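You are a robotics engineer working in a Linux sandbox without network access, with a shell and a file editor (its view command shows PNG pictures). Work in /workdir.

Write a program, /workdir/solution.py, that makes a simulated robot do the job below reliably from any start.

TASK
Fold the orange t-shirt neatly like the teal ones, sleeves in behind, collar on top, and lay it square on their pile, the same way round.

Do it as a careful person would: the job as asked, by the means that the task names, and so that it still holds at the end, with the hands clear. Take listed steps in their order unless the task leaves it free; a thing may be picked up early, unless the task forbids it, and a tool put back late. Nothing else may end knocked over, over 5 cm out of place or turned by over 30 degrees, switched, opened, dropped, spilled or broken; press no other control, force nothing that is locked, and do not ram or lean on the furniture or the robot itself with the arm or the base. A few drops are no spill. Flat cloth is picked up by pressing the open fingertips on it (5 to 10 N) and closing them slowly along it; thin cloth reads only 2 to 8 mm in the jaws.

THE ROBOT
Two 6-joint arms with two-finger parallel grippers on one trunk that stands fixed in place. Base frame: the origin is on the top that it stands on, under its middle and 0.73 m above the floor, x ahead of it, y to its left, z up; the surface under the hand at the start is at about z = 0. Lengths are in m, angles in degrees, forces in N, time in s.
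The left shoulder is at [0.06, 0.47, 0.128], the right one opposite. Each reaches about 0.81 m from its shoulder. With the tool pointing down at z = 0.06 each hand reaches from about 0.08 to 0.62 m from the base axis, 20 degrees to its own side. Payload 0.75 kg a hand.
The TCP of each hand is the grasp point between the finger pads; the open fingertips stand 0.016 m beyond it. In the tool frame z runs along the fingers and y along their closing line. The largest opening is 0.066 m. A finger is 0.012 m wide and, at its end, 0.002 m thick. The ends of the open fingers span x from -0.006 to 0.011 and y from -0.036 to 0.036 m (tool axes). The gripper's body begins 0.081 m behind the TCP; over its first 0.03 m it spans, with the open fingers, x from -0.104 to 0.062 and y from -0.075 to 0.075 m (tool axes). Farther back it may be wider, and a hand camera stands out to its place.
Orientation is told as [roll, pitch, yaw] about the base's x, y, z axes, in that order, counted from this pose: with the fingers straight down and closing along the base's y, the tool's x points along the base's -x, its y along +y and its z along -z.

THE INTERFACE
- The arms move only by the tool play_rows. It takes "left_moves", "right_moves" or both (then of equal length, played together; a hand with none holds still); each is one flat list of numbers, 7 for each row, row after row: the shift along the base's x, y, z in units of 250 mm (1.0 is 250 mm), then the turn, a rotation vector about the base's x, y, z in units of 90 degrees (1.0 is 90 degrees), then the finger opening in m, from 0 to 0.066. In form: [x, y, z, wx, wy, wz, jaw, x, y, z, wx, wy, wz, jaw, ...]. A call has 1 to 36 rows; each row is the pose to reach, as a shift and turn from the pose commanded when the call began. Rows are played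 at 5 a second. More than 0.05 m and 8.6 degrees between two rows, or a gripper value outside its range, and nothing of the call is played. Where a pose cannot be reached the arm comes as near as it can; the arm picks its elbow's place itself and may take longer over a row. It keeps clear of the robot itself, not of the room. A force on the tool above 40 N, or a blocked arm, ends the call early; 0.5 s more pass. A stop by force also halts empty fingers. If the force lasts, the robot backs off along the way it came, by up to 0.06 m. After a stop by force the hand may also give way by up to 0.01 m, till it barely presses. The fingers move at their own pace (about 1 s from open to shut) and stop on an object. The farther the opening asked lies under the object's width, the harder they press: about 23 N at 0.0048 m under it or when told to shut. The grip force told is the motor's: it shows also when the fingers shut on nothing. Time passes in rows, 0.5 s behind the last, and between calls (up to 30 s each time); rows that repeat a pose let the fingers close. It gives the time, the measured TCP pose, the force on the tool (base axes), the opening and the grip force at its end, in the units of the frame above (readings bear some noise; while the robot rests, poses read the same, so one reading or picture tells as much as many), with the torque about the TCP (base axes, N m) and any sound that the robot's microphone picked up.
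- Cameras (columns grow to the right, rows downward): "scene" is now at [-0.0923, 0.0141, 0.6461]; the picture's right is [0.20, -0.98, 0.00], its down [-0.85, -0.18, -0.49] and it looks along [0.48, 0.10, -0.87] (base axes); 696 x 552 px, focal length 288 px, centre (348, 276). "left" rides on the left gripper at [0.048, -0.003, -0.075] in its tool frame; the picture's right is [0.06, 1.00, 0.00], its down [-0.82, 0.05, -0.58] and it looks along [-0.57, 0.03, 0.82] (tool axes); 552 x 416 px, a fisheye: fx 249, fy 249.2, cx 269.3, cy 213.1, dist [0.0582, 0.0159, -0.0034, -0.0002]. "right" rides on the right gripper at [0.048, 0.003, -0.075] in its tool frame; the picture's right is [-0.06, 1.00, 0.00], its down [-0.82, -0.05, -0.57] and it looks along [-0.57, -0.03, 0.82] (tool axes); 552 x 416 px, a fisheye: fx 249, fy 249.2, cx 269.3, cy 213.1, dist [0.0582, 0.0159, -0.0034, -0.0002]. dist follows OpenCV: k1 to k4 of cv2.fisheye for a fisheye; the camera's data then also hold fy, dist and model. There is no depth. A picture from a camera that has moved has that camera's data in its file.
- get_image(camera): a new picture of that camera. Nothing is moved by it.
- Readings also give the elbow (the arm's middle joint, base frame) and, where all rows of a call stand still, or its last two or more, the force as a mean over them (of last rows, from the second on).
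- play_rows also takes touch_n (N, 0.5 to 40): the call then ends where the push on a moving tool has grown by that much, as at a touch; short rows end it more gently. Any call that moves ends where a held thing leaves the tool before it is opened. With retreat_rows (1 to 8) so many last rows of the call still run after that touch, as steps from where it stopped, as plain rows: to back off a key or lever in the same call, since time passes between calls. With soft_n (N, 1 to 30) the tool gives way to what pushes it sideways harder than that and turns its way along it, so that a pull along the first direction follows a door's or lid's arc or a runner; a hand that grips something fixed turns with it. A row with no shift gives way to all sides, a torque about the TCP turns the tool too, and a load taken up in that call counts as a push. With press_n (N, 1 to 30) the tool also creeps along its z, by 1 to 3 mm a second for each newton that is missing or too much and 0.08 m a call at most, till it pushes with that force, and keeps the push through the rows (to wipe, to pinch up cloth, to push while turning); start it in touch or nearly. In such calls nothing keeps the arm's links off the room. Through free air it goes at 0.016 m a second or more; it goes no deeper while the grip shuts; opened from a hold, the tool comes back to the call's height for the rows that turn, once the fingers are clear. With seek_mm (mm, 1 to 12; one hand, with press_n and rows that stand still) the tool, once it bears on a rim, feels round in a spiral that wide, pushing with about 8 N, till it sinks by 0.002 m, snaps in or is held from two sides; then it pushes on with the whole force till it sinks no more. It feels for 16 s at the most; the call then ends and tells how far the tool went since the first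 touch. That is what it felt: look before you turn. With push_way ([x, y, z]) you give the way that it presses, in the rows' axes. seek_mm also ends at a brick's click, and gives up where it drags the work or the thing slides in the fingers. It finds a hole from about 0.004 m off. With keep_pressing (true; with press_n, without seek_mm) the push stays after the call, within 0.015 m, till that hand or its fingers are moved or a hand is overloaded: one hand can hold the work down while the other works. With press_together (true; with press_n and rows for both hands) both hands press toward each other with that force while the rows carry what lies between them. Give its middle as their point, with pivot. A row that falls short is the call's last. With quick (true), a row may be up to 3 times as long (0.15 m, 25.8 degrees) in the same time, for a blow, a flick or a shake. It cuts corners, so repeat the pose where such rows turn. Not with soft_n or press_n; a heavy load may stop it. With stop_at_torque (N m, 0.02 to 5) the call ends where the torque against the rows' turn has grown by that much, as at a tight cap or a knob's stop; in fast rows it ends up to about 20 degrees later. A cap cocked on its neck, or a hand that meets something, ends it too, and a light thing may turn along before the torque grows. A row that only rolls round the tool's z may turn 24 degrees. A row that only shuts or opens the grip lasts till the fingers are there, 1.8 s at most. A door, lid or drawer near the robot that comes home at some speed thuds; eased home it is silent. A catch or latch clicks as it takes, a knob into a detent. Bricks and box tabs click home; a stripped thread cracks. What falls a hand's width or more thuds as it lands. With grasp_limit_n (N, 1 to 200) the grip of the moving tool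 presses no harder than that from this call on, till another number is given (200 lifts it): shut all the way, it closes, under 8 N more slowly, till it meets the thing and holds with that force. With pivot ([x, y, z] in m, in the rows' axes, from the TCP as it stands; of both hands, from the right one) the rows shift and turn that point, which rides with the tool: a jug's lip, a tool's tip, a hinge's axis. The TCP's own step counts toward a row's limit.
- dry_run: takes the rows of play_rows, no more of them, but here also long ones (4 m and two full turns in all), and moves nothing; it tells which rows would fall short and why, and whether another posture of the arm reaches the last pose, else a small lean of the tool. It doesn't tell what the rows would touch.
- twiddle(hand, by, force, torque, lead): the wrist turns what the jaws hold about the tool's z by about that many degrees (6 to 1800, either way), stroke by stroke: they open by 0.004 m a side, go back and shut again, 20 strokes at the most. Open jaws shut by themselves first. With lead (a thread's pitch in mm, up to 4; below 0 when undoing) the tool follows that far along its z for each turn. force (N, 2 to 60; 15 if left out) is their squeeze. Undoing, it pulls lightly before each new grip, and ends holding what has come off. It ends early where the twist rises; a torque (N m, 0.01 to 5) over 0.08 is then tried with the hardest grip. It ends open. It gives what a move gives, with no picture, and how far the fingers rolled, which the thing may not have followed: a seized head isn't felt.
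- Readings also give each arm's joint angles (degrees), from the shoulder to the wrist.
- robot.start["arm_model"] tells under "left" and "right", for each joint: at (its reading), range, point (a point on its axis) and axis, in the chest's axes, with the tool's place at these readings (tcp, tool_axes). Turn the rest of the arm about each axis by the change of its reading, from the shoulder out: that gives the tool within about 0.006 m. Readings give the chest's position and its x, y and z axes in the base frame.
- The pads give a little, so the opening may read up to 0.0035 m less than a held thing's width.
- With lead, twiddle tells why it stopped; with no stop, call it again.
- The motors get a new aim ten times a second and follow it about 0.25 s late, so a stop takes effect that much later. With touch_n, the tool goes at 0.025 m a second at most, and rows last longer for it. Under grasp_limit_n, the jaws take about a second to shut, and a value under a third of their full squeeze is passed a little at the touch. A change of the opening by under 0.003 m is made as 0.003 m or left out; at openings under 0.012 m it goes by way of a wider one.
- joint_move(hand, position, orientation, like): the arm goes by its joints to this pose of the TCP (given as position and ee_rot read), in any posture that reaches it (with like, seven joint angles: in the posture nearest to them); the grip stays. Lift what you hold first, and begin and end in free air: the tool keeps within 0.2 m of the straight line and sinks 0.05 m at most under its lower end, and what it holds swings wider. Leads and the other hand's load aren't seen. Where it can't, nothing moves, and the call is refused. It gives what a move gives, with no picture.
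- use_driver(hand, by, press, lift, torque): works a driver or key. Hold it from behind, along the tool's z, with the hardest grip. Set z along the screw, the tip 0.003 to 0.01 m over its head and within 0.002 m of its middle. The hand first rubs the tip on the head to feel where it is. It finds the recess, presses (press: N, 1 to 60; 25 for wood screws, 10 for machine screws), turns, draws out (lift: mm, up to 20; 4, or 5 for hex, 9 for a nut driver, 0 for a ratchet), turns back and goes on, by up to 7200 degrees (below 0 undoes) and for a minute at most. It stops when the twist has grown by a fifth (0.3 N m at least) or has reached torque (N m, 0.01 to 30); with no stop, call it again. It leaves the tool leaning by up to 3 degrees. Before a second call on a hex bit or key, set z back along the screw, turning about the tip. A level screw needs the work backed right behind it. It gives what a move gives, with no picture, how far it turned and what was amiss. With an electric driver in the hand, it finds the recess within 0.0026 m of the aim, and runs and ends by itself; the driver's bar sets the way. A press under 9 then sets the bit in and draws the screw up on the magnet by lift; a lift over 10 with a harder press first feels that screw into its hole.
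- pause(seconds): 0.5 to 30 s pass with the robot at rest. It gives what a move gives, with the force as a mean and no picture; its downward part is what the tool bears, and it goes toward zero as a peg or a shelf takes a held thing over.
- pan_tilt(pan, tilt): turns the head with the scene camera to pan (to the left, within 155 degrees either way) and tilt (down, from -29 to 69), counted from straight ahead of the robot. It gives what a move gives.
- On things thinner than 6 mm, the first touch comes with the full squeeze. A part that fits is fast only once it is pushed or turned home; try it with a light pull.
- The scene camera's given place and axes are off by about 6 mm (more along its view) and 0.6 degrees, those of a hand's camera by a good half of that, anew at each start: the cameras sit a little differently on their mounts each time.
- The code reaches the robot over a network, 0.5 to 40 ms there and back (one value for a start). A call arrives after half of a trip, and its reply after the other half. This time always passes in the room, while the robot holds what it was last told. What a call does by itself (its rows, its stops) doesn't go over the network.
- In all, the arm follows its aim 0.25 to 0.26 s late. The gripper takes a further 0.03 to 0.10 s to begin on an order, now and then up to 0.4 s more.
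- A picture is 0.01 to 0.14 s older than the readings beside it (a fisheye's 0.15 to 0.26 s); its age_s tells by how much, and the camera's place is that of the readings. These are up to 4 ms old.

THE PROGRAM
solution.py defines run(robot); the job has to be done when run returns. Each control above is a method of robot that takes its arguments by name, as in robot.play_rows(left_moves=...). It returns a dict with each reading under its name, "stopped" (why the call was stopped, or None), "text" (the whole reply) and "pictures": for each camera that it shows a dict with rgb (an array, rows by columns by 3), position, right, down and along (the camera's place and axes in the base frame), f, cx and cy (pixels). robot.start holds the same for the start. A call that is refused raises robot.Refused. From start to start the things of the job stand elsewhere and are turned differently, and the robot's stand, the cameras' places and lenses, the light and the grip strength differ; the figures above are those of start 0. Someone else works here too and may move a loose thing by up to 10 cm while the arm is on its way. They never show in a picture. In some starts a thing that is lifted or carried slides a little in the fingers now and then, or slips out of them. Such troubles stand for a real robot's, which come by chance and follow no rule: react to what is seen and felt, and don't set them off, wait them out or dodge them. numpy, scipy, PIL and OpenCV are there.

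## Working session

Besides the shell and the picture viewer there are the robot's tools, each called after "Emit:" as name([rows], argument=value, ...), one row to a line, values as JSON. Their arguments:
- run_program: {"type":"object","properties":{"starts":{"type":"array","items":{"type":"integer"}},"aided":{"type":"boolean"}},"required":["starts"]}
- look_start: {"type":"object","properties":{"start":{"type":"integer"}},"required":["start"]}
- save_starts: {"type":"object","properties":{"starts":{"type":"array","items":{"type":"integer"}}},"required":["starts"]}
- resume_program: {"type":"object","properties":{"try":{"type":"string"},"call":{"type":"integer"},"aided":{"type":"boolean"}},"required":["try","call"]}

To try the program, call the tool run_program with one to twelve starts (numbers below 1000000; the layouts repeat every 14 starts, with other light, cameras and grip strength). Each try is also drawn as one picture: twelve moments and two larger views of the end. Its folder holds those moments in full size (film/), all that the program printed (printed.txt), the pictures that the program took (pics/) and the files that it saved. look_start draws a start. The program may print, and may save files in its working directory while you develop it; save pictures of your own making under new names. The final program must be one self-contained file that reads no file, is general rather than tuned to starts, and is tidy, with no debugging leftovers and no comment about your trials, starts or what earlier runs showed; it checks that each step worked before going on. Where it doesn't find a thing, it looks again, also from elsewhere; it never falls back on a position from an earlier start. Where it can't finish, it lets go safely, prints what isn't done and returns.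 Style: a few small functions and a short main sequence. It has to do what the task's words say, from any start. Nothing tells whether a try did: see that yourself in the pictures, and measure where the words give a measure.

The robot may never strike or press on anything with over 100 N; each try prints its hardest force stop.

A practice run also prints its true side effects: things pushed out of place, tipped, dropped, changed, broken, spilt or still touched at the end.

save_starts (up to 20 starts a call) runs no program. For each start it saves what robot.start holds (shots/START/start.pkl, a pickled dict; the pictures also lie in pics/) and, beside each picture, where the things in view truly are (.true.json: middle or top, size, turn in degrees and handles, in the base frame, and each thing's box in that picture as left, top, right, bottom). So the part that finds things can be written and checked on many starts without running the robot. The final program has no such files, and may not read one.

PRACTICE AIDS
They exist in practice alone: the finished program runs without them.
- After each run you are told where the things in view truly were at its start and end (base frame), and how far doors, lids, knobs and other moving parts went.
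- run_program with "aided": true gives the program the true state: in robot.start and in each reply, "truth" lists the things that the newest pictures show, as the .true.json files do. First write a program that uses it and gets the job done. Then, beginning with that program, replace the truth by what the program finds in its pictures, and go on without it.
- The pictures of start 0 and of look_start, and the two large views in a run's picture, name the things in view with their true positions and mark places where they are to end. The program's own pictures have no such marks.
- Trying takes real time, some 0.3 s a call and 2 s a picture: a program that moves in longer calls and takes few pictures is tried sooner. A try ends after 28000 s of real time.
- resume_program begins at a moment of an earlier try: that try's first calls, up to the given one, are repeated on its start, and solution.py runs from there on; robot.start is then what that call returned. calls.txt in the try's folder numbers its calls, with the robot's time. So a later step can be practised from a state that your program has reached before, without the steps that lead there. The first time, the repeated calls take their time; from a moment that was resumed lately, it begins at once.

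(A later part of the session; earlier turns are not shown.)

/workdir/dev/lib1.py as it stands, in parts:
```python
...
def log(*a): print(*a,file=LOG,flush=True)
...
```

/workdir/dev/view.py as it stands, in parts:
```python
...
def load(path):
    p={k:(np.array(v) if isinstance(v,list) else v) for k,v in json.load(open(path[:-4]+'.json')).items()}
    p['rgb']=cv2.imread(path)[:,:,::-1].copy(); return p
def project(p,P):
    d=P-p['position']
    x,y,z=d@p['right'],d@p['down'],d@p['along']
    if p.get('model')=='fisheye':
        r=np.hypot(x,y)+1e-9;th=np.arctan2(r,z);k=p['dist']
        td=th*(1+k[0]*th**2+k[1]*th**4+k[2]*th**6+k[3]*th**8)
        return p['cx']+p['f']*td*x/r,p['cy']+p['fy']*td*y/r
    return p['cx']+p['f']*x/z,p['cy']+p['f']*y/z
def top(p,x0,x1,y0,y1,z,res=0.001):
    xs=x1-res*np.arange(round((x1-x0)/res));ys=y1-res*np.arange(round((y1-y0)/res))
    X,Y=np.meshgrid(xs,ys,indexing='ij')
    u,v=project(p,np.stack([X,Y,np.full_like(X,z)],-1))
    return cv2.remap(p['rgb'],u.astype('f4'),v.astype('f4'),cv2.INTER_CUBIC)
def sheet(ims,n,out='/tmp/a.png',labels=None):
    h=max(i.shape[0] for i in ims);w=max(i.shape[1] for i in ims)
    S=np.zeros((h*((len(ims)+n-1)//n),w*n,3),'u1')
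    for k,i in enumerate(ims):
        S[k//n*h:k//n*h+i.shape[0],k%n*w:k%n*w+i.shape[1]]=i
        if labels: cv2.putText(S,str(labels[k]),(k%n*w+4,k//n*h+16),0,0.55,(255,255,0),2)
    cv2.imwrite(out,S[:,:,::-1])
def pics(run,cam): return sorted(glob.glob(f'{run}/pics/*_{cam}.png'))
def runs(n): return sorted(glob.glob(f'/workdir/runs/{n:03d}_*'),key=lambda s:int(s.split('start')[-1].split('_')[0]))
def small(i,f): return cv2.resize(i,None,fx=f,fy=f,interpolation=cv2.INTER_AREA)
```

View /tmp/a.png

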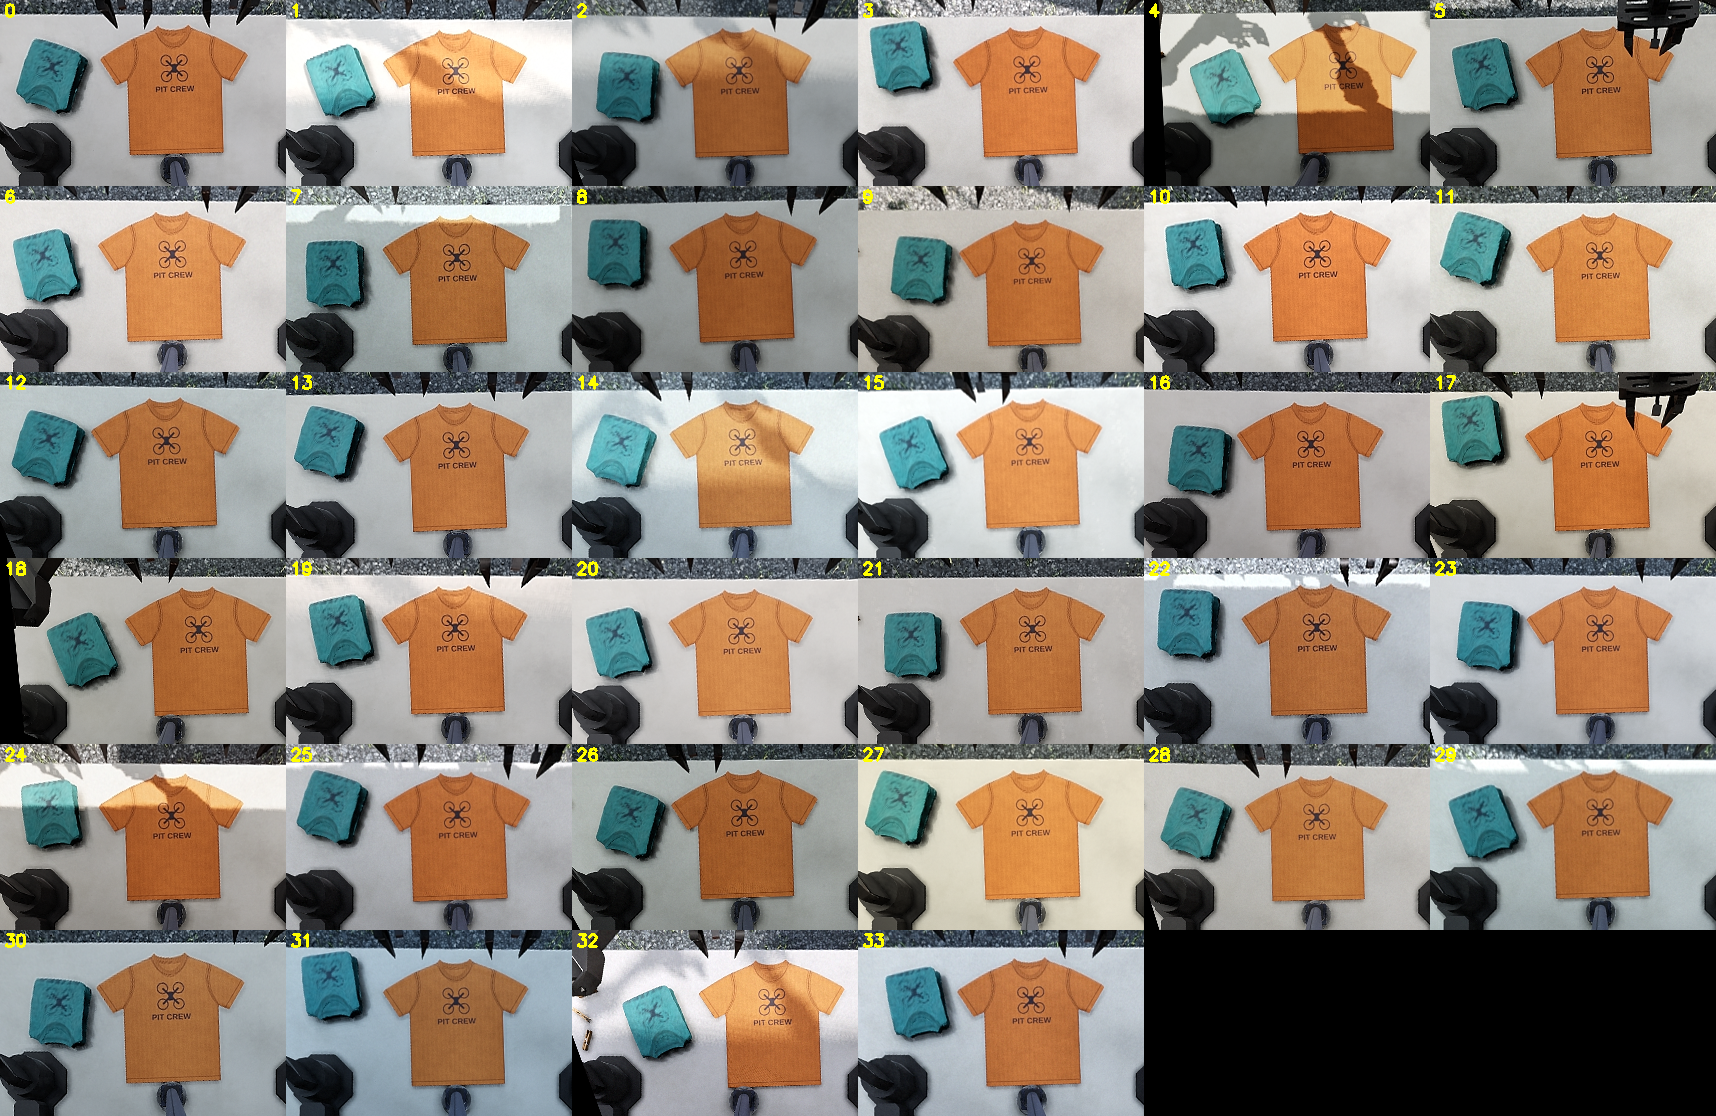

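```bash
cd /workdir; cat > dev/see.py <<'E'
import cv2
import numpy as np
from scipy.optimize import least_squares
from scipy.spatial import cKDTree
from scipy.spatial.transform import Rotation as Rot

CELL = 0.002
AREA = (-0.12, 0.62, -0.55, 0.72)
PILE_TOP = 0.042


class Trouble(Exception):
    """A step of the job could not be done."""


def rot(roll, pitch, yaw):
    return Rot.from_euler("xyz", [roll, pitch, yaw], degrees=True)


def wrap(angle):
    return (angle + 180) % 360 - 180


class Frame:
    """A place and a heading on the table; u runs along the heading, v to its left."""

    def __init__(self, origin, yaw):
        self.origin, self.yaw = np.array(origin, float), yaw
        self.axes = rot(0, 0, yaw).as_matrix()[:2, :2]

    def point(self, u, v, z=0.0):
        return np.r_[self.origin + self.axes @ [u, v], z]

    def local(self, points):
        return (np.asarray(points)[..., :2] - self.origin) @ self.axes

    def moved(self, u, v, turn=0.0):
        return Frame(self.point(u, v)[:2], wrap(self.yaw + turn))


def colour_mask(pic, colour):
    """Pixels that are clearly more orange, or more teal, than the grey surroundings."""
    rgb = cv2.GaussianBlur(pic["rgb"].astype("f4"), (0, 0), 0.8)
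    r, g, b = np.moveaxis(rgb, -1, 0)
    score = (r - b) / (r + 25) if colour == "orange" else (g - r) / (g + 12)
    grey = (rgb.min(-1) > 0.65 * rgb.max(-1)) & (g > 70) & (g < 240)
    cast = max(0.0, np.median(score[grey])) if grey.any() else 0.0
    mask = score > 0.17 + cast
    return mask & (r > g - 5) if colour == "orange" else mask & (b > r) & (g > 0.75 * b)


def biggest_contour(mask):
    mask = cv2.morphologyEx(mask.astype("u1"), cv2.MORPH_OPEN, np.ones((3, 3)))
    contours, _ = cv2.findContours(mask, cv2.RETR_EXTERNAL, cv2.CHAIN_APPROX_NONE)
    return max(contours, key=cv2.contourArea)[:, 0] if contours else np.zeros((0, 2), int)


def top_view(pic, image, z):
    """Resamples a scene picture onto the level plane at height z."""
    x, y = np.mgrid[AREA[0]:AREA[1]:CELL, AREA[2]:AREA[3]:CELL]
    d = np.stack([x, y, np.full_like(x, z)], -1) - pic["position"]
    depth = np.maximum(d @ pic["along"], 0.01)
    u = pic["cx"] + pic["f"] * (d @ pic["right"]) / depth
    v = pic["cy"] + pic["f"] * (d @ pic["down"]) / depth
    return cv2.remap(image.astype("f4"), u.astype("f4"), v.astype("f4"), cv2.INTER_LINEAR)


def outline(pic, colour, low, high):
    """Outline, seen from above, of the coloured thing that fills the heights low to high."""
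    mask = colour_mask(pic, colour)
    both = np.minimum(top_view(pic, mask, low), top_view(pic, mask, high)) > 0.5
    return biggest_contour(both)[:, ::-1] * CELL + [AREA[0], AREA[2]]


def area(points):
    return cv2.contourArea(points.astype("f4")) if len(points) > 2 else 0.0


def edge_heading(points, near):
    """Heading of the straight edges of an outline, the one of the four nearest to `near`."""
    d = np.roll(points, 12, 0) - np.roll(points, -12, 0)
    angle = np.degrees(np.arctan2(d[:, 1], d[:, 0]))
    best = np.degrees(np.angle(np.exp(4j * np.radians(angle)).sum())) / 4
    for width in (15, 8, 8, 5):
        off = (angle - best + 45) % 90 - 45
        best += np.average(off, weights=np.exp(-(off / width) ** 2))
    return wrap(near + (best - near + 45) % 90 - 45)


def sides(uv, u0, u1):
    """The right and the left edge of an outline between two stations along its length."""
    rows = [uv[np.abs(uv[:, 0] - u) < 2 * CELL, 1] for u in np.linspace(u0, u1, 9)]
    return np.median([(r.min(), r.max()) for r in rows if len(r)], 0)


def box(points, near):
    """Middle, heading, length and width of a roughly rectangular outline."""
    frame = Frame(points.mean(0), edge_heading(points, near))
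    uv = frame.local(points)
    u0, u1 = np.percentile(uv[:, 0], [1, 99])
    v0, v1 = sides(uv, 0.8 * u0 + 0.2 * u1, 0.2 * u0 + 0.8 * u1)
    return frame.moved((u0 + u1) / 2, (v0 + v1) / 2), u1 - u0, v1 - v0


def notch(points, frame):
    """Depth of the neck's hollow in the middle of the outline's front end."""
    uv = frame.local(points)
    middle = uv[np.abs(uv[:, 1]) < 0.015, 0]
    tips = [uv[np.abs(uv[:, 1] - v) < 0.02, 0] for v in (-0.055, 0.055)]
    if not all(map(len, (middle, *tips))):
        return 0.0
    return (tips[0].max() + tips[1].max()) / 2 - middle.max()


def folded(points):
    """Like box, heading to the collar end."""
    frames = [box(points, edge_heading(points, 0) + turn) for turn in (0, 90, 180, 270)]
    return max(frames, key=lambda f: notch(points, f[0]))
E
cat > dev/t1.py <<'E'
import sys;sys.path.insert(0,'/workdir/dev')
from view import *
from see import *
ims=[];L=[]
for k in range(34):
    p=load(f'/workdir/shots/{k}/pics/000_scene.png')
    t=json.load(open(f'/workdir/shots/{k}/pics/000_scene.true.json'))['things']
    o=outline(p,'orange',0.002,0.004); q=outline(p,'teal',0.015,PILE_TOP)
    f,l,w=folded(q); top_=max(t[1:3],key=lambda t:t['centre'][2])
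    g,l2,w2=box(o,0); uv=g.local(o); sd=sides(uv,-l2/2+0.03,-l2/2+0.2)
    print(k,'pile',np.round((f.origin-top_['centre'][:2])*1e3),round(wrap(f.yaw-top_['yaw']-90),1),round(l*1e3),round(w*1e3),[round(notch(q,f.moved(0,0,a))*1e3) for a in (0,90,180,270)],' shirt',np.round((g.moved(-l2/2,sd.mean()).origin-[0.0595,-0.0075-0.1*(k%14==4)])*1e3),round(g.yaw,1),round(l2*1e3),round(np.ptp(sd)*1e3),round(area(o),4))
    im=top(p,-0.05,0.6,-0.4,0.6,0.042,0.0035)
    o=outline(p,'orange',0.042,0.042)
    for P,c in ((o,(0,0,255)),(q,(255,0,0))):
        for x,y in P: 
            i,j=int((0.6-x)/0.0035+.5),int((0.6-y)/0.0035+.5)
            if 0<=i<im.shape[0] and 0<=j<im.shape[1]: im[i,j]=c
    ims.append(im);L.append(k)
sheet(ims,6,labels=L)
E
python3 dev/t1.py
```

```text
0 pile [  7. -17.] 0.1 209 178 [3, 0, -1, -1]  shirt [  4. -10.] 1.7 453 334 0.1619
1 pile [-2. -4.] -0.0 201 175 [5, 0, -1, -1]  shirt [1. 4.] 2.2 440 329 0.1536
2 pile [-0. 12.] -0.3 208 180 [4, 0, -2, -2]  shirt [-4. 14.] 2.1 449 331 0.1593
3 pile [-2.  3.] 0.6 205 176 [6, 3, -1, -1]  shirt [-1.  4.] 2.5 452 333 0.1613
4 pile [12.  3.] 0.0 208 180 [7, -1, 0, -1]  shirt [11. -0.] 2.4 456 337 0.1638
5 pile [-4.  4.] 1.3 208 180 [9, 1, -1, -1]  shirt [-4. -1.] 2.7 454 339 0.1635
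6 pile [ 9. -3.] -0.1 206 179 [6, 1, -1, -1]  shirt [ 2. -3.] 1.6 453 337 0.1626
7 pile [-6. -2.] 0.9 208 176 [6, 1, -1, -2]  shirt [-8.  1.] 2.0 449 334 0.1603
8 pile [-3. -6.] 1.4 204 174 [4, 1, 0, -3]  shirt [ 2. -5.] 2.8 452 335 0.162
9 pile [-17. -20.] -0.6 200 171 [4, 2, -2, -2]  shirt [-14. -10.] 2.0 439 329 0.1543
10 pile [  4. -12.] 0.6 205 176 [6, -1, 0, -1]  shirt [ 3. -9.] 2.1 451 335 0.1623
11 pile [-0. -2.] -0.1 204 177 [3, -1, 0, -1]  shirt [0. 3.] 2.1 449 334 0.1601
12 pile [ 7. 21.] 0.5 214 184 [4, -1, -2, -2]  shirt [-0. 16.] 2.1 453 336 0.1625
13 pile [-17.  -5.] 0.9 206 172 [3, 2, -2, -3]  shirt [-10.  -0.] 2.6 446 332 0.1579
14 pile [-2. -9.] 0.4 206 171 [4, 2, -2, -2]  shirt [2. 1.] 2.1 442 326 0.1538
15 pile [-4. -9.] 0.7 203 175 [5, -3, -1, -1]  shirt [ 1. -4.] 2.6 448 330 0.1579
16 pile [-3. 13.] -0.2 205 180 [3, 1, -1, -2]  shirt [-8. 16.] 1.9 447 334 0.1595
17 pile [-7.  4.] -0.1 200 177 [5, 0, -1, -2]  shirt [-9.  5.] 2.4 450 335 0.1605
18 pile [-2.  1.] -0.4 206 180 [8, 0, -1, -1]  shirt [-6.  3.] 2.1 449 332 0.1592
19 pile [3. 2.] 0.7 203 178 [7, -2, 0, -1]  shirt [-0.  7.] 2.1 447 333 0.1587
20 pile [-10.  -3.] 0.3 202 175 [6, 0, -1, -1]  shirt [-6.  4.] 2.4 441 328 0.1539
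21 pile [ -3. -22.] 0.3 198 172 [6, 0, 1, -2]  shirt [ -1. -11.] 1.8 441 330 0.156
22 pile [ 3. -2.] 1.0 208 178 [4, 3, -1, -1]  shirt [-4. -5.] 1.8 455 339 0.1648
23 pile [ 3. -2.] -0.3 206 177 [4, 1, -2, -2]  shirt [-0.  5.] 1.7 446 329 0.1571
24 pile [-3. -9.] -0.4 197 173 [6, -1, 0, -2]  shirt [-3.  1.] 1.5 440 329 0.1545
25 pile [-2. -6.] 89.8 182 202 [2, -1, -2, 2]  shirt [-4. -1.] 2.0 449 334 0.1598
26 pile [  1. -15.] 0.8 207 174 [4, 1, -1, -2]  shirt [ 4. -5.] 2.0 448 331 0.1588
27 pile [ 5. -5.] -0.1 206 177 [3, 1, -2, -2]  shirt [ 2. -2.] 1.8 451 336 0.1615
28 pile [ -3. -19.] -0.6 203 174 [3, -1, -1, -2]  shirt [-5. -2.] 1.4 436 326 0.1523
29 pile [ 7. -2.] -0.3 206 178 [7, 0, 0, -1]  shirt [5. 4.] 1.8 448 332 0.1582
30 pile [14. -1.] 0.2 207 175 [5, 2, -2, -2]  shirt [12.  1.] 2.0 451 333 0.1608
31 pile [ 0. -5.] -0.1 198 175 [9, 0, 1, -2]  shirt [0. 6.] 1.6 439 327 0.1531
32 pile [-4. -8.] -0.6 201 176 [6, 0, -1, 0]  shirt [-5. -0.] 1.7 443 330 0.1558
33 pile [  1. -10.] 0.4 202 175 [6, 2, 0, -1]  shirt [-0. -6.] 1.9 445 332 0.1579
```

View /tmp/a.png

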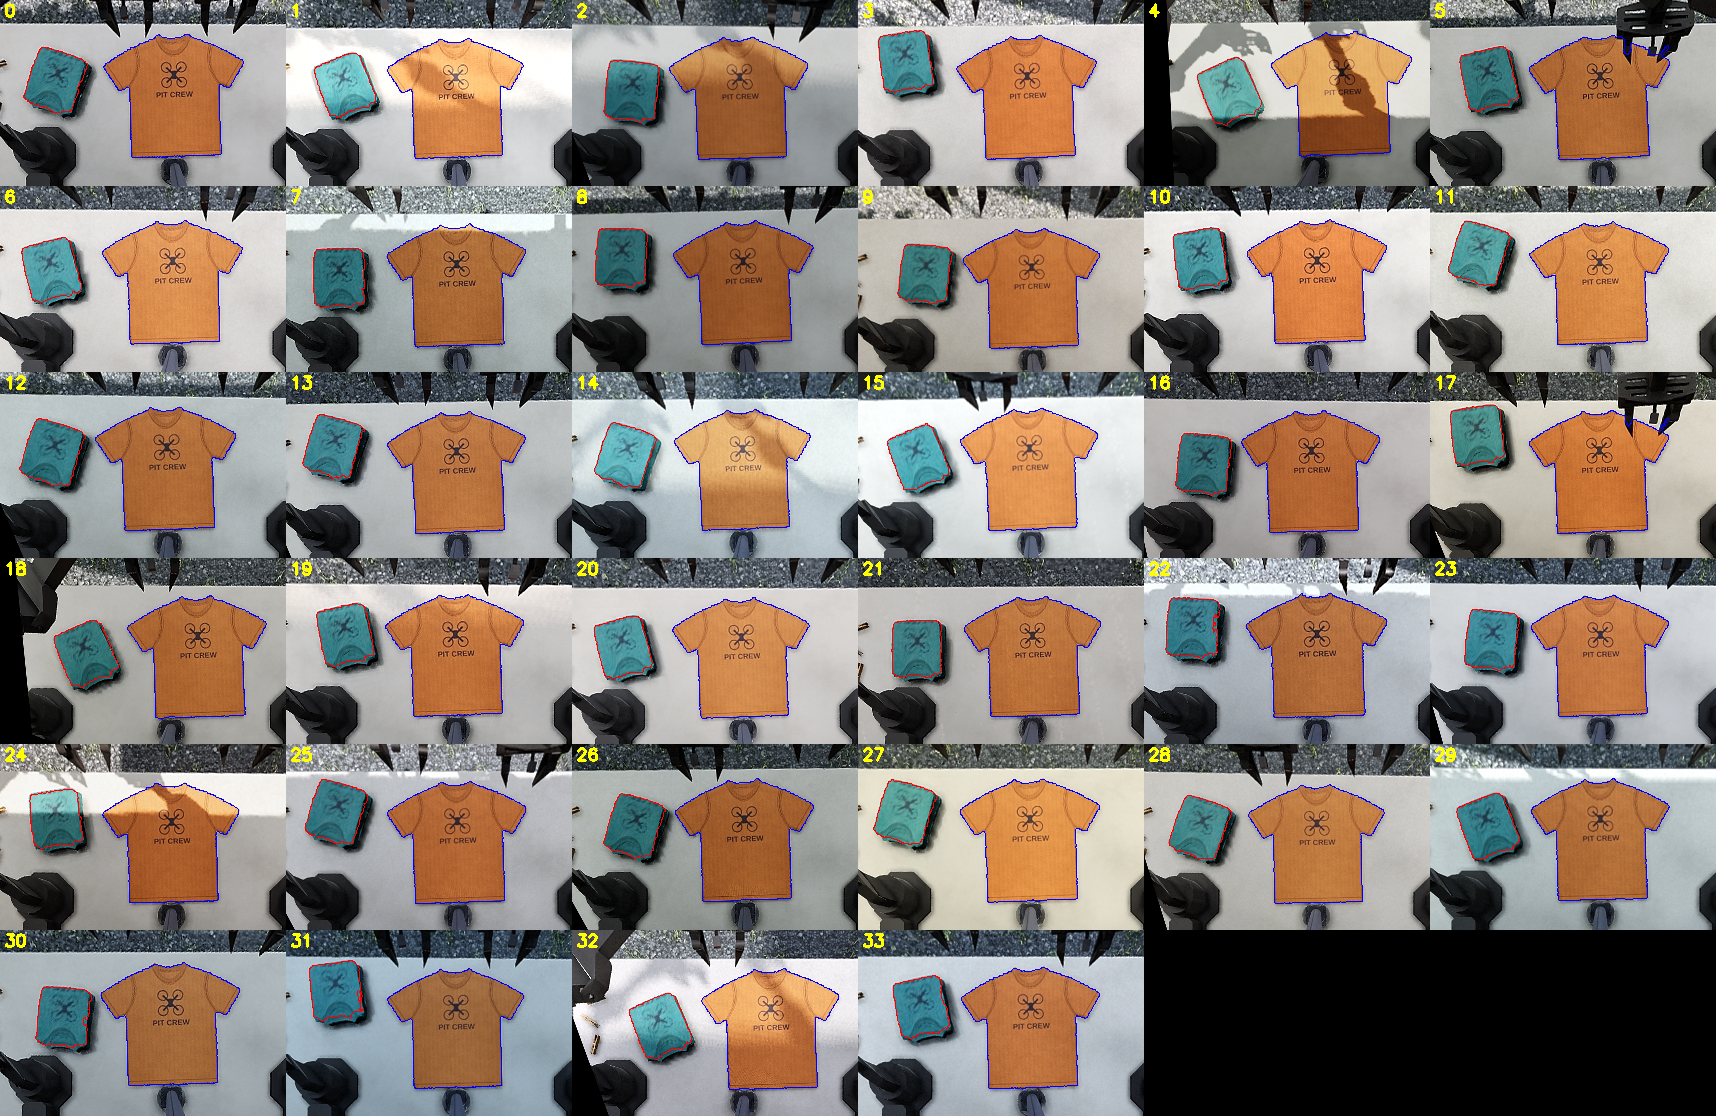

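```bash
cd /workdir; cat > /tmp/z.py <<'E'
import sys;sys.path.insert(0,'/workdir/dev')
from view import *
from see import *
ims=[];L=[]
for k in (3,11,18,27):
    p=load(f'/workdir/shots/{k}/pics/000_scene.png')
    t=json.load(open(f'/workdir/shots/{k}/pics/000_scene.true.json'))['things']
    t=max(t[1:3],key=lambda t:t['centre'][2]);c=t['centre']
    im=top(p,c[0]-.16,c[0]+.16,c[1]-.16,c[1]+.16,0.038,0.00075)
    F=Frame(c[:2],t['yaw']+90)
    P=np.array([F.point(a*.1145,b*.0945)[:2] for a,b in ((1,1),(1,-1),(-1,-1),(-1,1))])
    cv2.polylines(im,[((c[:2]+np.array([.16,.16])-P)/0.00075)[:,::-1].astype('i4')],True,(255,0,0),1)
    ims.append(im)
for r in ('008_start0','008_start3','008_start7','008_start8'):
    ims.append(small(load(pics('runs/'+r,'left')[1])['rgb'],0.77))
for r in ('008_start0','008_start3','008_start7','008_start8'):
    ims.append(small(load(pics('runs/'+r,'left')[-1])['rgb'],0.77))
sheet(ims,4)
E
python3 /tmp/z.py
```

```text
(no output)
```

View /tmp/a.png

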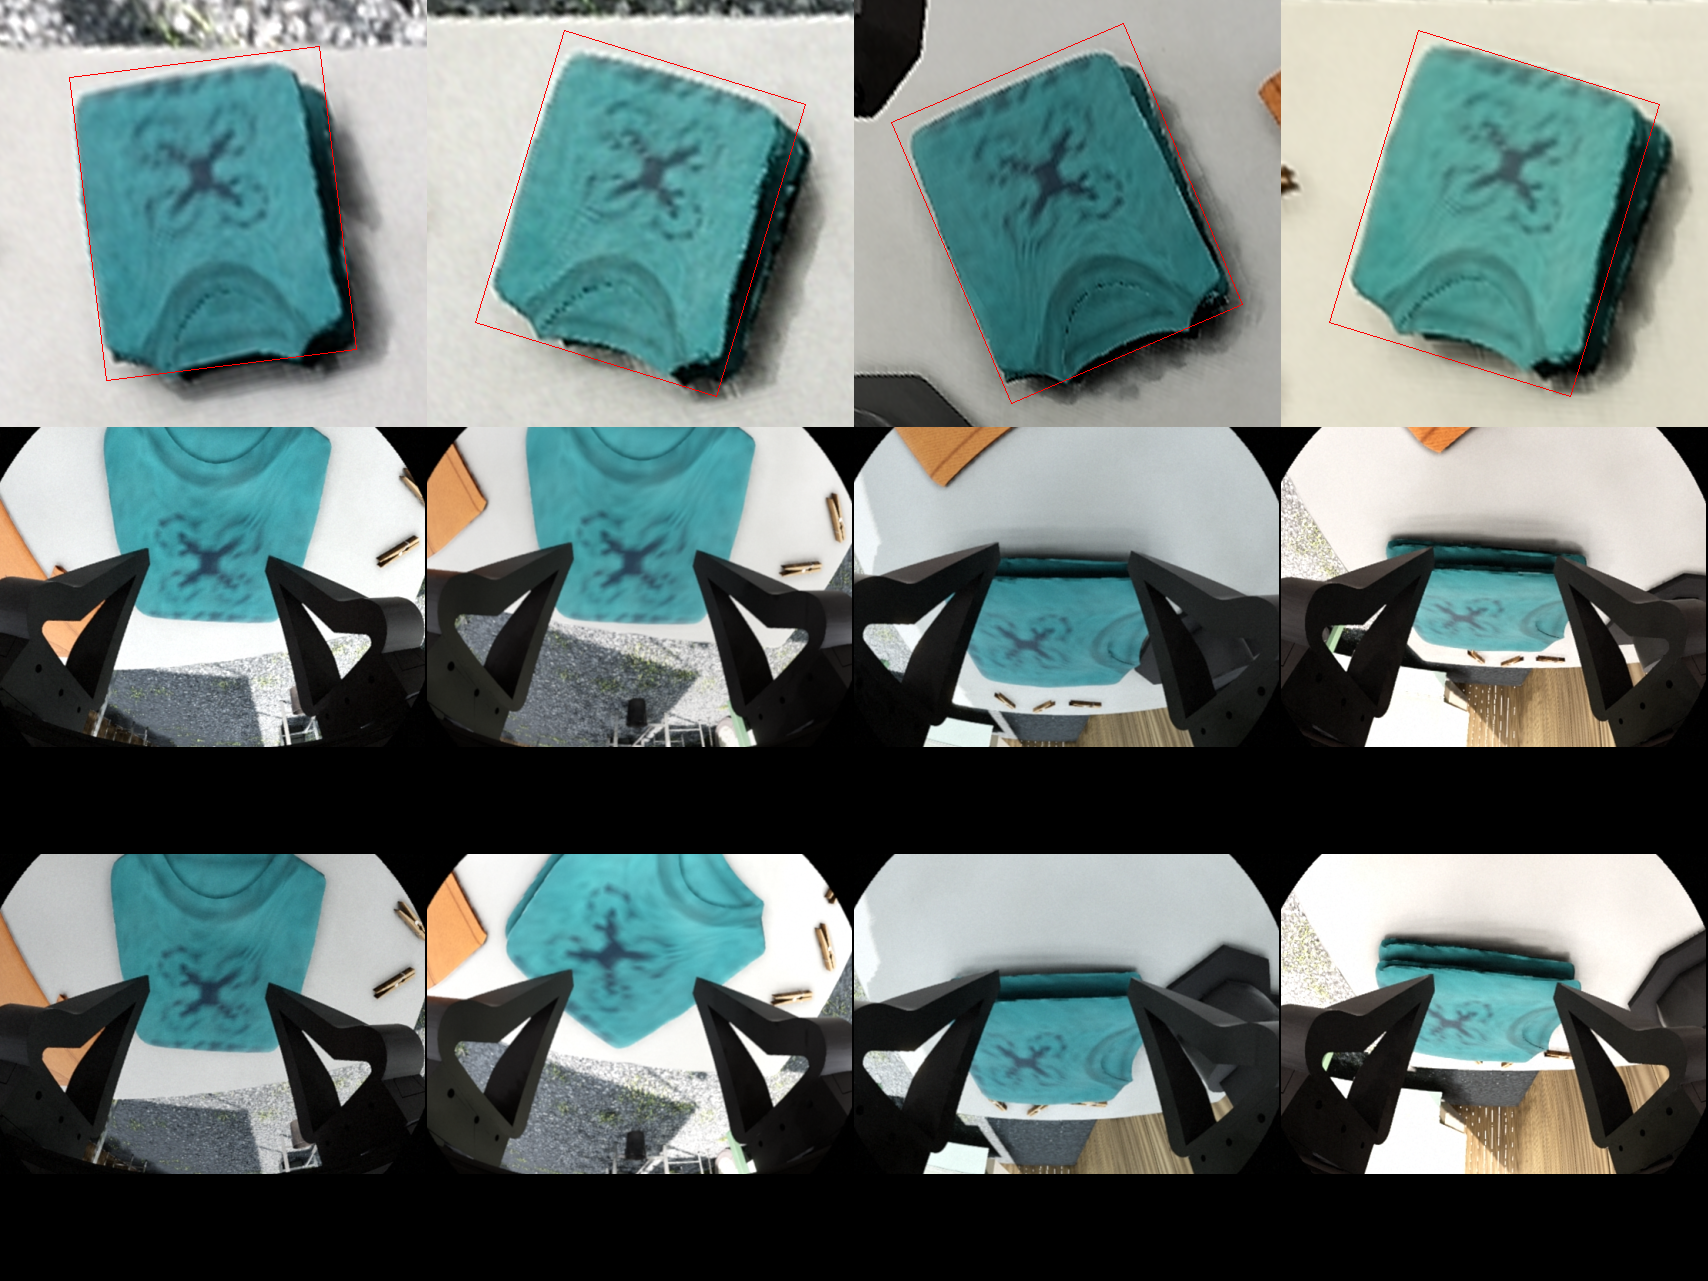

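```bash
cd /workdir; cat > /tmp/z.py <<'E'
import sys;sys.path.insert(0,'/workdir/dev')
from view import *
from see import *
D=[]
for k in range(34):
    p=load(f'/workdir/shots/{k}/pics/000_scene.png')
    t=json.load(open(f'/workdir/shots/{k}/pics/000_scene.true.json'))['things']
    D.append((p,max(t[1:3],key=lambda t:t['centre'][2])))
for lo,hi in ((0.015,0.042),(0.02,0.036),(0.025,0.036),(0.03,0.036),(0.036,0.036)):
    R=[]
    for p,t in D:
        q=outline(p,'teal',lo,hi); f,l,w=box(q,t['yaw']+90)
        R.append([*(Frame(t['centre'][:2],t['yaw']+90).local(f.origin)*1e3),wrap(f.yaw-t['yaw']-90),l*1e3,w*1e3,notch(q,f)*1e3,notch(q,f.moved(0,0,180))*1e3])
    R=np.array(R);print(lo,hi,'\n',R.mean(0).round(1),R.std(0).round(1),'\n',R.min(0).round(1),R.max(0).round(1),(R[:,5]-R[:,6]).min())
E
python3 /tmp/z.py
```

```text
0.015 0.042 
 [ 3.000e-01  3.900e+00  2.000e-01  2.046e+02  1.764e+02  5.100e+00
 -1.000e+00] [6.6 9.1 0.5 3.5 2.9 1.7 0.7] 
 [-14.2 -21.8  -0.6 196.7 170.7   1.7  -2.3] [ 14.4  22.    1.4 214.2 184.4   8.7   0.9] 2.845557430395565
0.02 0.036 
 [-1.000e+00  2.700e+00  2.000e-01  2.120e+02  1.832e+02  5.700e+00
 -9.000e-01] [6.7 9.1 0.6 3.1 3.4 1.4 0.8] 
 [-15.6 -23.   -1.  205.7 178.3   3.5  -2.5] [ 13.8  20.8   1.3 217.6 193.5   9.1   0.4] 4.476373643094722
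0.025 0.036 
 [ 2.000e-01  3.800e+00  2.000e-01  2.144e+02  1.856e+02  5.900e+00
 -1.000e+00] [6.7 9.1 0.5 3.2 4.1 1.4 0.7] 
 [-14.2 -21.1  -0.9 208.1 179.8   3.7  -2.2] [ 14.7  21.9   1.4 220.8 197.1   9.8   0.4] 4.390675146233466
0.03 0.036 
 [ 1.400e+00  5.100e+00  2.000e-01  2.169e+02  1.881e+02  6.000e+00
 -1.000e+00] [6.8 9.1 0.5 3.4 4.9 1.4 0.7] 
 [-13.5 -19.3  -0.9 209.8 180.1   3.5  -2.2] [ 15.6  23.9   1.4 223.5 200.5  10.1   0.3] 4.965056321412642
0.036 0.036 
 [ 2.800e+00  6.500e+00  2.000e-01  2.197e+02  1.910e+02  5.900e+00
 -1.000e+00] [6.9 9.3 0.5 3.7 5.8 1.5 0.8] 
 [-12.4 -17.   -0.8 212.3 180.5   3.4  -2.9] [ 16.9  25.    1.4 226.7 204.5   9.3   0.3] 4.799912620311112
```

```bash
cd /workdir; cat >> dev/see.py <<'E'


def edge_rays(pic, colour):
    """Sight lines of a hand camera to the thing's edge, where no finger hides it."""
    mask = colour_mask(pic, colour)
    contours, _ = cv2.findContours(cv2.morphologyEx(mask.astype("u1"), cv2.MORPH_OPEN, np.ones((5, 5))),
                                   cv2.RETR_EXTERNAL, cv2.CHAIN_APPROX_NONE)
    parts = [c[::3, 0] for c in contours if cv2.contourArea(c) > 1500]
    if not parts:
        return np.zeros((0, 3))
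    col, row = np.vstack(parts).T
    light = cv2.GaussianBlur(pic["rgb"].max(-1), (0, 0), 1)
    dark = np.pad((light < 0.5 * np.percentile(light[mask], 25))[2:-2, 2:-2], 2, constant_values=True)
    free = cv2.dilate(dark.astype("u1"), np.ones((13, 13)))[row, col] == 0
    x, y = (col[free] - pic["cx"]) / pic["f"], (row[free] - pic["cy"]) / pic["fy"]
    radius = angle = np.hypot(x, y) + 1e-9
    for _ in range(8):
        angle = radius / np.polyval([*pic["dist"][::-1], 1], angle ** 2)
    local = np.c_[x / radius * np.sin(angle), y / radius * np.sin(angle), np.cos(angle)]
    rays = local @ np.array([pic["right"], pic["down"], pic["along"]])
    return rays[rays[:, 2] < -0.25]


def hand_error(pic, tip, colour, points, z):
    """How far the fingertips lie from their reading, found by matching the hand's view to an outline."""
    rays, tree = edge_rays(pic, colour), cKDTree(points)
    if len(rays) < 30:
        return None

    def misses(q):
        turn = Rot.from_rotvec(q[3:])
        eye, d = tip + q[:3] + turn.apply(pic["position"] - tip), turn.apply(rays)
        ground = eye + d * ((z - eye[2]) / np.minimum(d[:, 2:], -0.01))
        return tree.query(ground[:, :2])[0] * -rays[:, 2]

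    def cost(q, scale):
        fit = np.sqrt(np.log1p((misses(q) / scale) ** 2) * 20 / len(rays)) * scale / 0.002
        return np.r_[fit, q[:2] / 0.012, q[2] / 0.005, q[3:] / 0.05]

    q = np.zeros(6)
    for scale in (0.02, 0.006, 0.002):
        q = least_squares(cost, q, x_scale=[0.01] * 3 + [0.05] * 3, args=(scale,), max_nfev=25).x
    return q, np.percentile(misses(q), [50, 75]), len(rays)
E
cat > dev/t2.py <<'E'
import sys,time,re;sys.path.insert(0,'/workdir/dev')
from view import *
from see import *
def tipof(p,h):
    s=1 if h=='left' else -1
    C=np.array([[0.06*s,1,0],[-0.82,0.05*s,-0.575],[-0.57,0.03*s,0.82]])
    R=Rot.align_vectors(np.array([p['right'],p['down'],p['along']]),C)[0]
    return p['position']+R.apply([-0.048,0.003*s,0.091])
ims=[]
for r in runs(7):
    S=pics(r,'scene'); pr=[l for l in open(r+'/log.txt') if l.startswith('press')]
    for k in range(3):
        for j,h in enumerate(('left','right')):
            f=pics(r,h)[k+1]; s=[x for x in S if x<f][-1]
            hi=[0.004,0.007,0.01][k]
            o=outline(load(s),'orange',0.002,hi); p=load(f); t0=time.process_time()
            q,e,n=hand_error(p,tipof(p,h),'orange',o,hi*0.7)
            m=re.search(r'tip=\[(.*?)\].*F=\[(.*?)\]',pr[2*k+j])
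            print(r[-7:],k,h[0],np.round(q[:3]*1e3,1),np.round(np.degrees(q[3:]),1),np.round(e*1e3,1),n,round(time.process_time()-t0,2),' stall z',m[1].split()[-1],'F',m[2].split()[-1])
E
python3 dev/t2.py
```

```text
_start0 0 l [10.  -5.1 -0.1] [-0.9  0.2 -0.7] [0.6 0.8] 189 0.08  stall z 10 F 13.4
_start0 0 r [ 13.  -20.7  -4. ] [-2.2 -2.6  2.1] [0.7 0.9] 177 0.07  stall z 7 F 16.9
_start0 1 l [ 7.1 -7.5  3.7] [ 2.  -1.6 -1.4] [0.9 1.7] 224 0.08  stall z 4 F 12.7
_start0 1 r [28.  -0.4 -1.1] [-4.8 -1.3  2.1] [0.8 2.1] 212 0.09  stall z 7 F 7.8
_start0 2 l [ 9.2 -7.   2.6] [ 0.3 -0.  -1.1] [0.7 1.2] 96 0.06  stall z 4 F 7.9
_start0 2 r [  5.4 -16.2   5.8] [-0.9 -0.4  2.6] [0.9 1.3] 129 0.06  stall z 10 F 12.8
_start1 0 l [139.7  -1.7 -52.8] [  1.9 -27.4   0.9] [0.5 0.6] 288 0.08  stall z 4 F 7.6
_start1 0 r [ 8.6 -5.3  8.8] [-2.7 -2.7 -2.3] [0.8 1.6] 276 0.07  stall z 0 F 10.5
_start1 1 l [ 5.6 -1.7 -9.7] [-2.2  1.3 -2.6] [1.4 5.8] 286 0.09  stall z 14 F 22.2
_start1 1 r [13.1 11.7 -1.3] [ 1.5  0.7 -1.2] [ 1.4 33.6] 293 0.1  stall z 4 F 8.3
_start1 2 l [-1.2 -0.2  9. ] [-0.9  5.7 -1.6] [1.2 1.8] 127 0.07  stall z 11 F 13.5
_start1 2 r [-5.3 -1.4 -3. ] [-0.1  0.4  0.3] [1.  1.6] 89 0.06  stall z 6 F 9.9
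_start2 0 l [17.1 10.2  1.3] [-1.1  1.3  0.2] [ 1.2 27.4] 259 0.09  stall z 7 F 12.0
_start2 0 r [-0.7  1.8  6. ] [-1.4 -0.2 -4.4] [0.8 1. ] 188 0.06  stall z -2 F 4.5
_start2 1 l [ 4.1 27.   8. ] [ 3.5 -2.2  0.6] [1.1 3.2] 316 0.08  stall z 1 F 13.7
_start2 1 r [ 3.  12.9 -1.3] [ 2.4 -1.3 -4.5] [0.7 1.1] 178 0.08  stall z 8 F 12.1
_start2 2 l [-7.3 19.9  0.4] [ 1.4 -0.5  0.7] [1.  1.9] 91 0.05  stall z 5 F 10.2
_start2 2 r [-9.4  8.8 -0.6] [ 1.   1.3 -3.2] [1.3 1.7] 81 0.06  stall z 2 F 6.2
_start3 0 l [14.5 14.1  0.5] [ 0.8 -0.2  0.7] [0.6 0.8] 176 0.07  stall z 9 F 10.5
_start3 0 r [ 8.2 -6.1 -3. ] [-1.3 -1.6  1.3] [0.8 1.2] 210 0.07  stall z 3 F 15.6
_start3 1 l [11.8 14.5  2.6] [ 3.6 -1.6 -0.6] [1.1 2.5] 293 0.09  stall z 4 F 15.5
_start3 1 r [17.3  0.7  0.7] [-2.3 -0.8  0.4] [0.7 0.9] 186 0.08  stall z 8 F 13.0
_start3 2 l [ 0.2 18.9  0.4] [ 1.7 -0.4 -1.2] [0.9 1.3] 87 0.06  stall z 5 F 7.2
_start3 2 r [4.5 0.2 2.1] [0.2 1.7 1.9] [0.8 1.2] 107 0.06  stall z 5 F 14.7
_start5 0 l [14.9  9.2  4.1] [-0.7 -1.   0.2] [0.6 0.9] 176 0.07  stall z 8 F 11.9
_start5 0 r [ 4.  -4.8 -1.2] [-1.2 -3.1  0.6] [0.7 1. ] 186 0.06  stall z 11 F 20.3
_start5 1 l [ 4.6  6.5 -1. ] [ 1.3 -2.   0.9] [1.1 1.6] 232 0.07  stall z 5 F 13.0
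_start5 1 r [11.6 11.8 -0. ] [-3.1 -1.1 -0.3] [0.7 1.3] 181 0.08  stall z 5 F 10.0
_start5 2 l [-0.1  9.3  3.7] [ 0.1 -0.7  0.3] [0.8 1. ] 124 0.07  stall z 6 F 10.0
_start5 2 r [4.1 4.  2.1] [-0.3  0.   1. ] [0.9 1.6] 110 0.07  stall z 10 F 17.2
_start6 0 l [ 8.  -2.3  1.5] [-2.4  0.5 -0.7] [0.6 0.9] 187 0.09  stall z 9 F 13.9
_start6 0 r [ 4.6 -4.6  4.2] [-2.2 -0.3 -0.6] [0.9 6.6] 257 0.1  stall z -1 F 5.6
_start6 1 l [-3.3 -6.7  4.2] [ 2.7 -2.5 -0.3] [1.  2.1] 264 0.1  stall z 0 F 12.5
_start6 1 r [10.7 -6.6 -1.6] [-0.8 -0.9 -2.5] [0.7 0.9] 181 0.07  stall z 10 F 13.3
_start6 2 l [-4.8 -4.2 12.6] [-3.1 -1.4  0.3] [0.6 0.8] 123 0.06  stall z 3 F 7.3
_start6 2 r [-0.1 -4.4  7.4] [ 0.2  0.2 -0.8] [0.9 1.4] 133 0.06  stall z 4 F 5.5
_start7 0 l [11.3  4.2  5.1] [-0.   0.7 -0.5] [0.7 1.1] 178 0.07  stall z 8 F 12.4
_start7 0 r [ 7.3 -9.9 -0.4] [-4.  -1.2  0.8] [0.7 1. ] 230 0.08  stall z 4 F 17.0
_start7 1 l [ 4.2  6.5 -0.7] [ 0.9 -0.8 -1.6] [0.9 1.6] 250 0.08  stall z 3 F 15.0
_start7 1 r [ 9.  -1.5  4. ] [-1.8 -0.9 -0.2] [0.7 0.9] 180 0.07  stall z 7 F 13.0
_start7 2 l [-1.1  9.4  3.4] [-0.7 -0.3 -1.2] [0.8 1.1] 94 0.06  stall z 6 F 10.4
_start7 2 r [ -0.7 -10.3  -1.3] [0.7 0.3 1.3] [0.7 1.4] 117 0.06  stall z 7 F 13.8
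_start8 0 l [ 9.3 -6.   7.7] [-2.4 -1.4 -1.1] [0.6 0.8] 178 0.08  stall z 5 F 11.9
_start8 0 r [  5.2 -13.2   2.2] [-2.7 -3.5  0.6] [0.7 0.9] 187 0.07  stall z 5 F 14.3
_start8 1 l [ 8.9 -5.5  3.7] [-0.4 -2.7  0.6] [0.7 1.3] 238 0.08  stall z 6 F 16.9
_start8 1 r [14.   3.3  3.3] [-1.5 -1.3 -0.2] [0.6 1.1] 180 0.09  stall z 6 F 10.4
_start8 2 l [ 6.7 -0.2  0.6] [-0.5 -0.4 -0.5] [1.  1.4] 85 0.06  stall z 7 F 13.4
_start8 2 r [0.9 1.3 3.3] [-0.8 -1.1  1.2] [0.9 1.5] 123 0.06  stall z 6 F 15.3
_start9 0 l [ 0.  -8.4 -0.9] [-2.8  2.6  0.4] [ 2.2 31.6] 281 0.11  stall z 4 F 8.8
_start9 0 r [  0.2 -24.3   7. ] [-1.2 -1.   3. ] [1.1 7.7] 333 0.11  stall z 2 F 8.7
_start9 1 l [-5.5 -1.1  2.8] [ 0.2 -4.6  1.8] [0.9 1.6] 299 0.09  stall z 10 F 15.9
_start9 1 r [ 4.5 -1.2 -1.4] [-4.   0.5  2.2] [0.7 1.2] 208 0.09  stall z 6 F 9.0
_start9 2 l [  0.2 -11.1   8.5] [ 0.7 -0.8  0.7] [0.7 1.1] 125 0.06  stall z 9 F 16.4
_start9 2 r [ -4.5 -14.8   7.4] [-1.  -0.2  3.5] [0.9 1.2] 119 0.07  stall z 6 F 9.7
start10 0 l [4.4 5.2 1.6] [-3.   0.8  1.1] [0.6 0.9] 179 0.07  stall z 11 F 15.3
start10 0 r [-5.   2.3  4.5] [ 0.6 -0.9  0. ] [0.7 1. ] 152 0.06  stall z 2 F 13.9
start10 1 l [-4.5 -9.8  6.6] [ 3.5 -1.5  0.1] [1.2 3.4] 271 0.08  stall z -6 F 2.6
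start10 1 r [ 4.4  9.7 -1. ] [-0.7 -1.  -0.6] [0.6 1. ] 186 0.08  stall z 7 F 9.6
start10 2 l [ 6.2 -7.9  2.8] [-0.3  1.7  0.7] [0.9 1.4] 130 0.08  stall z -1 F 4.4
start10 2 r [8.3 5.2 5.4] [ 0.7 -2.   1.7] [1.  1.6] 93 0.07  stall z 4 F 8.1
```

```bash
cd /workdir; cat > /tmp/z.py <<'E'
import sys;sys.path.insert(0,'/workdir/dev')
from view import *
from see import *
ims=[];m=[];sc=[]
for r,k,h in ((1,0,'left'),(1,1,'right'),(2,0,'left'),(9,0,'left')):
    p=load(pics(f'runs/007_start{r}',h)[k+1]); im=p['rgb'].copy()
    M=colour_mask(p,'orange'); d=edge_rays(p,'orange'); u,v=project(p,p['position']+d)
    im[v.round().astype(int),u.round().astype(int)]=(0,0,255)
    ims.append(small(im,.8)); m.append(small(np.dstack([M*255]*3).astype('u1'),.8))
    f=p['rgb'].astype('f4'); s=(f[...,0]-f[...,2])/(f[...,0]+25)
    sc.append(small(cv2.applyColorMap(np.clip(s*400,0,255).astype('u1'),cv2.COLORMAP_JET)[...,::-1],.8))
sheet(ims+m+sc,4)
E
python3 /tmp/z.py
```

```text
(no output)
```

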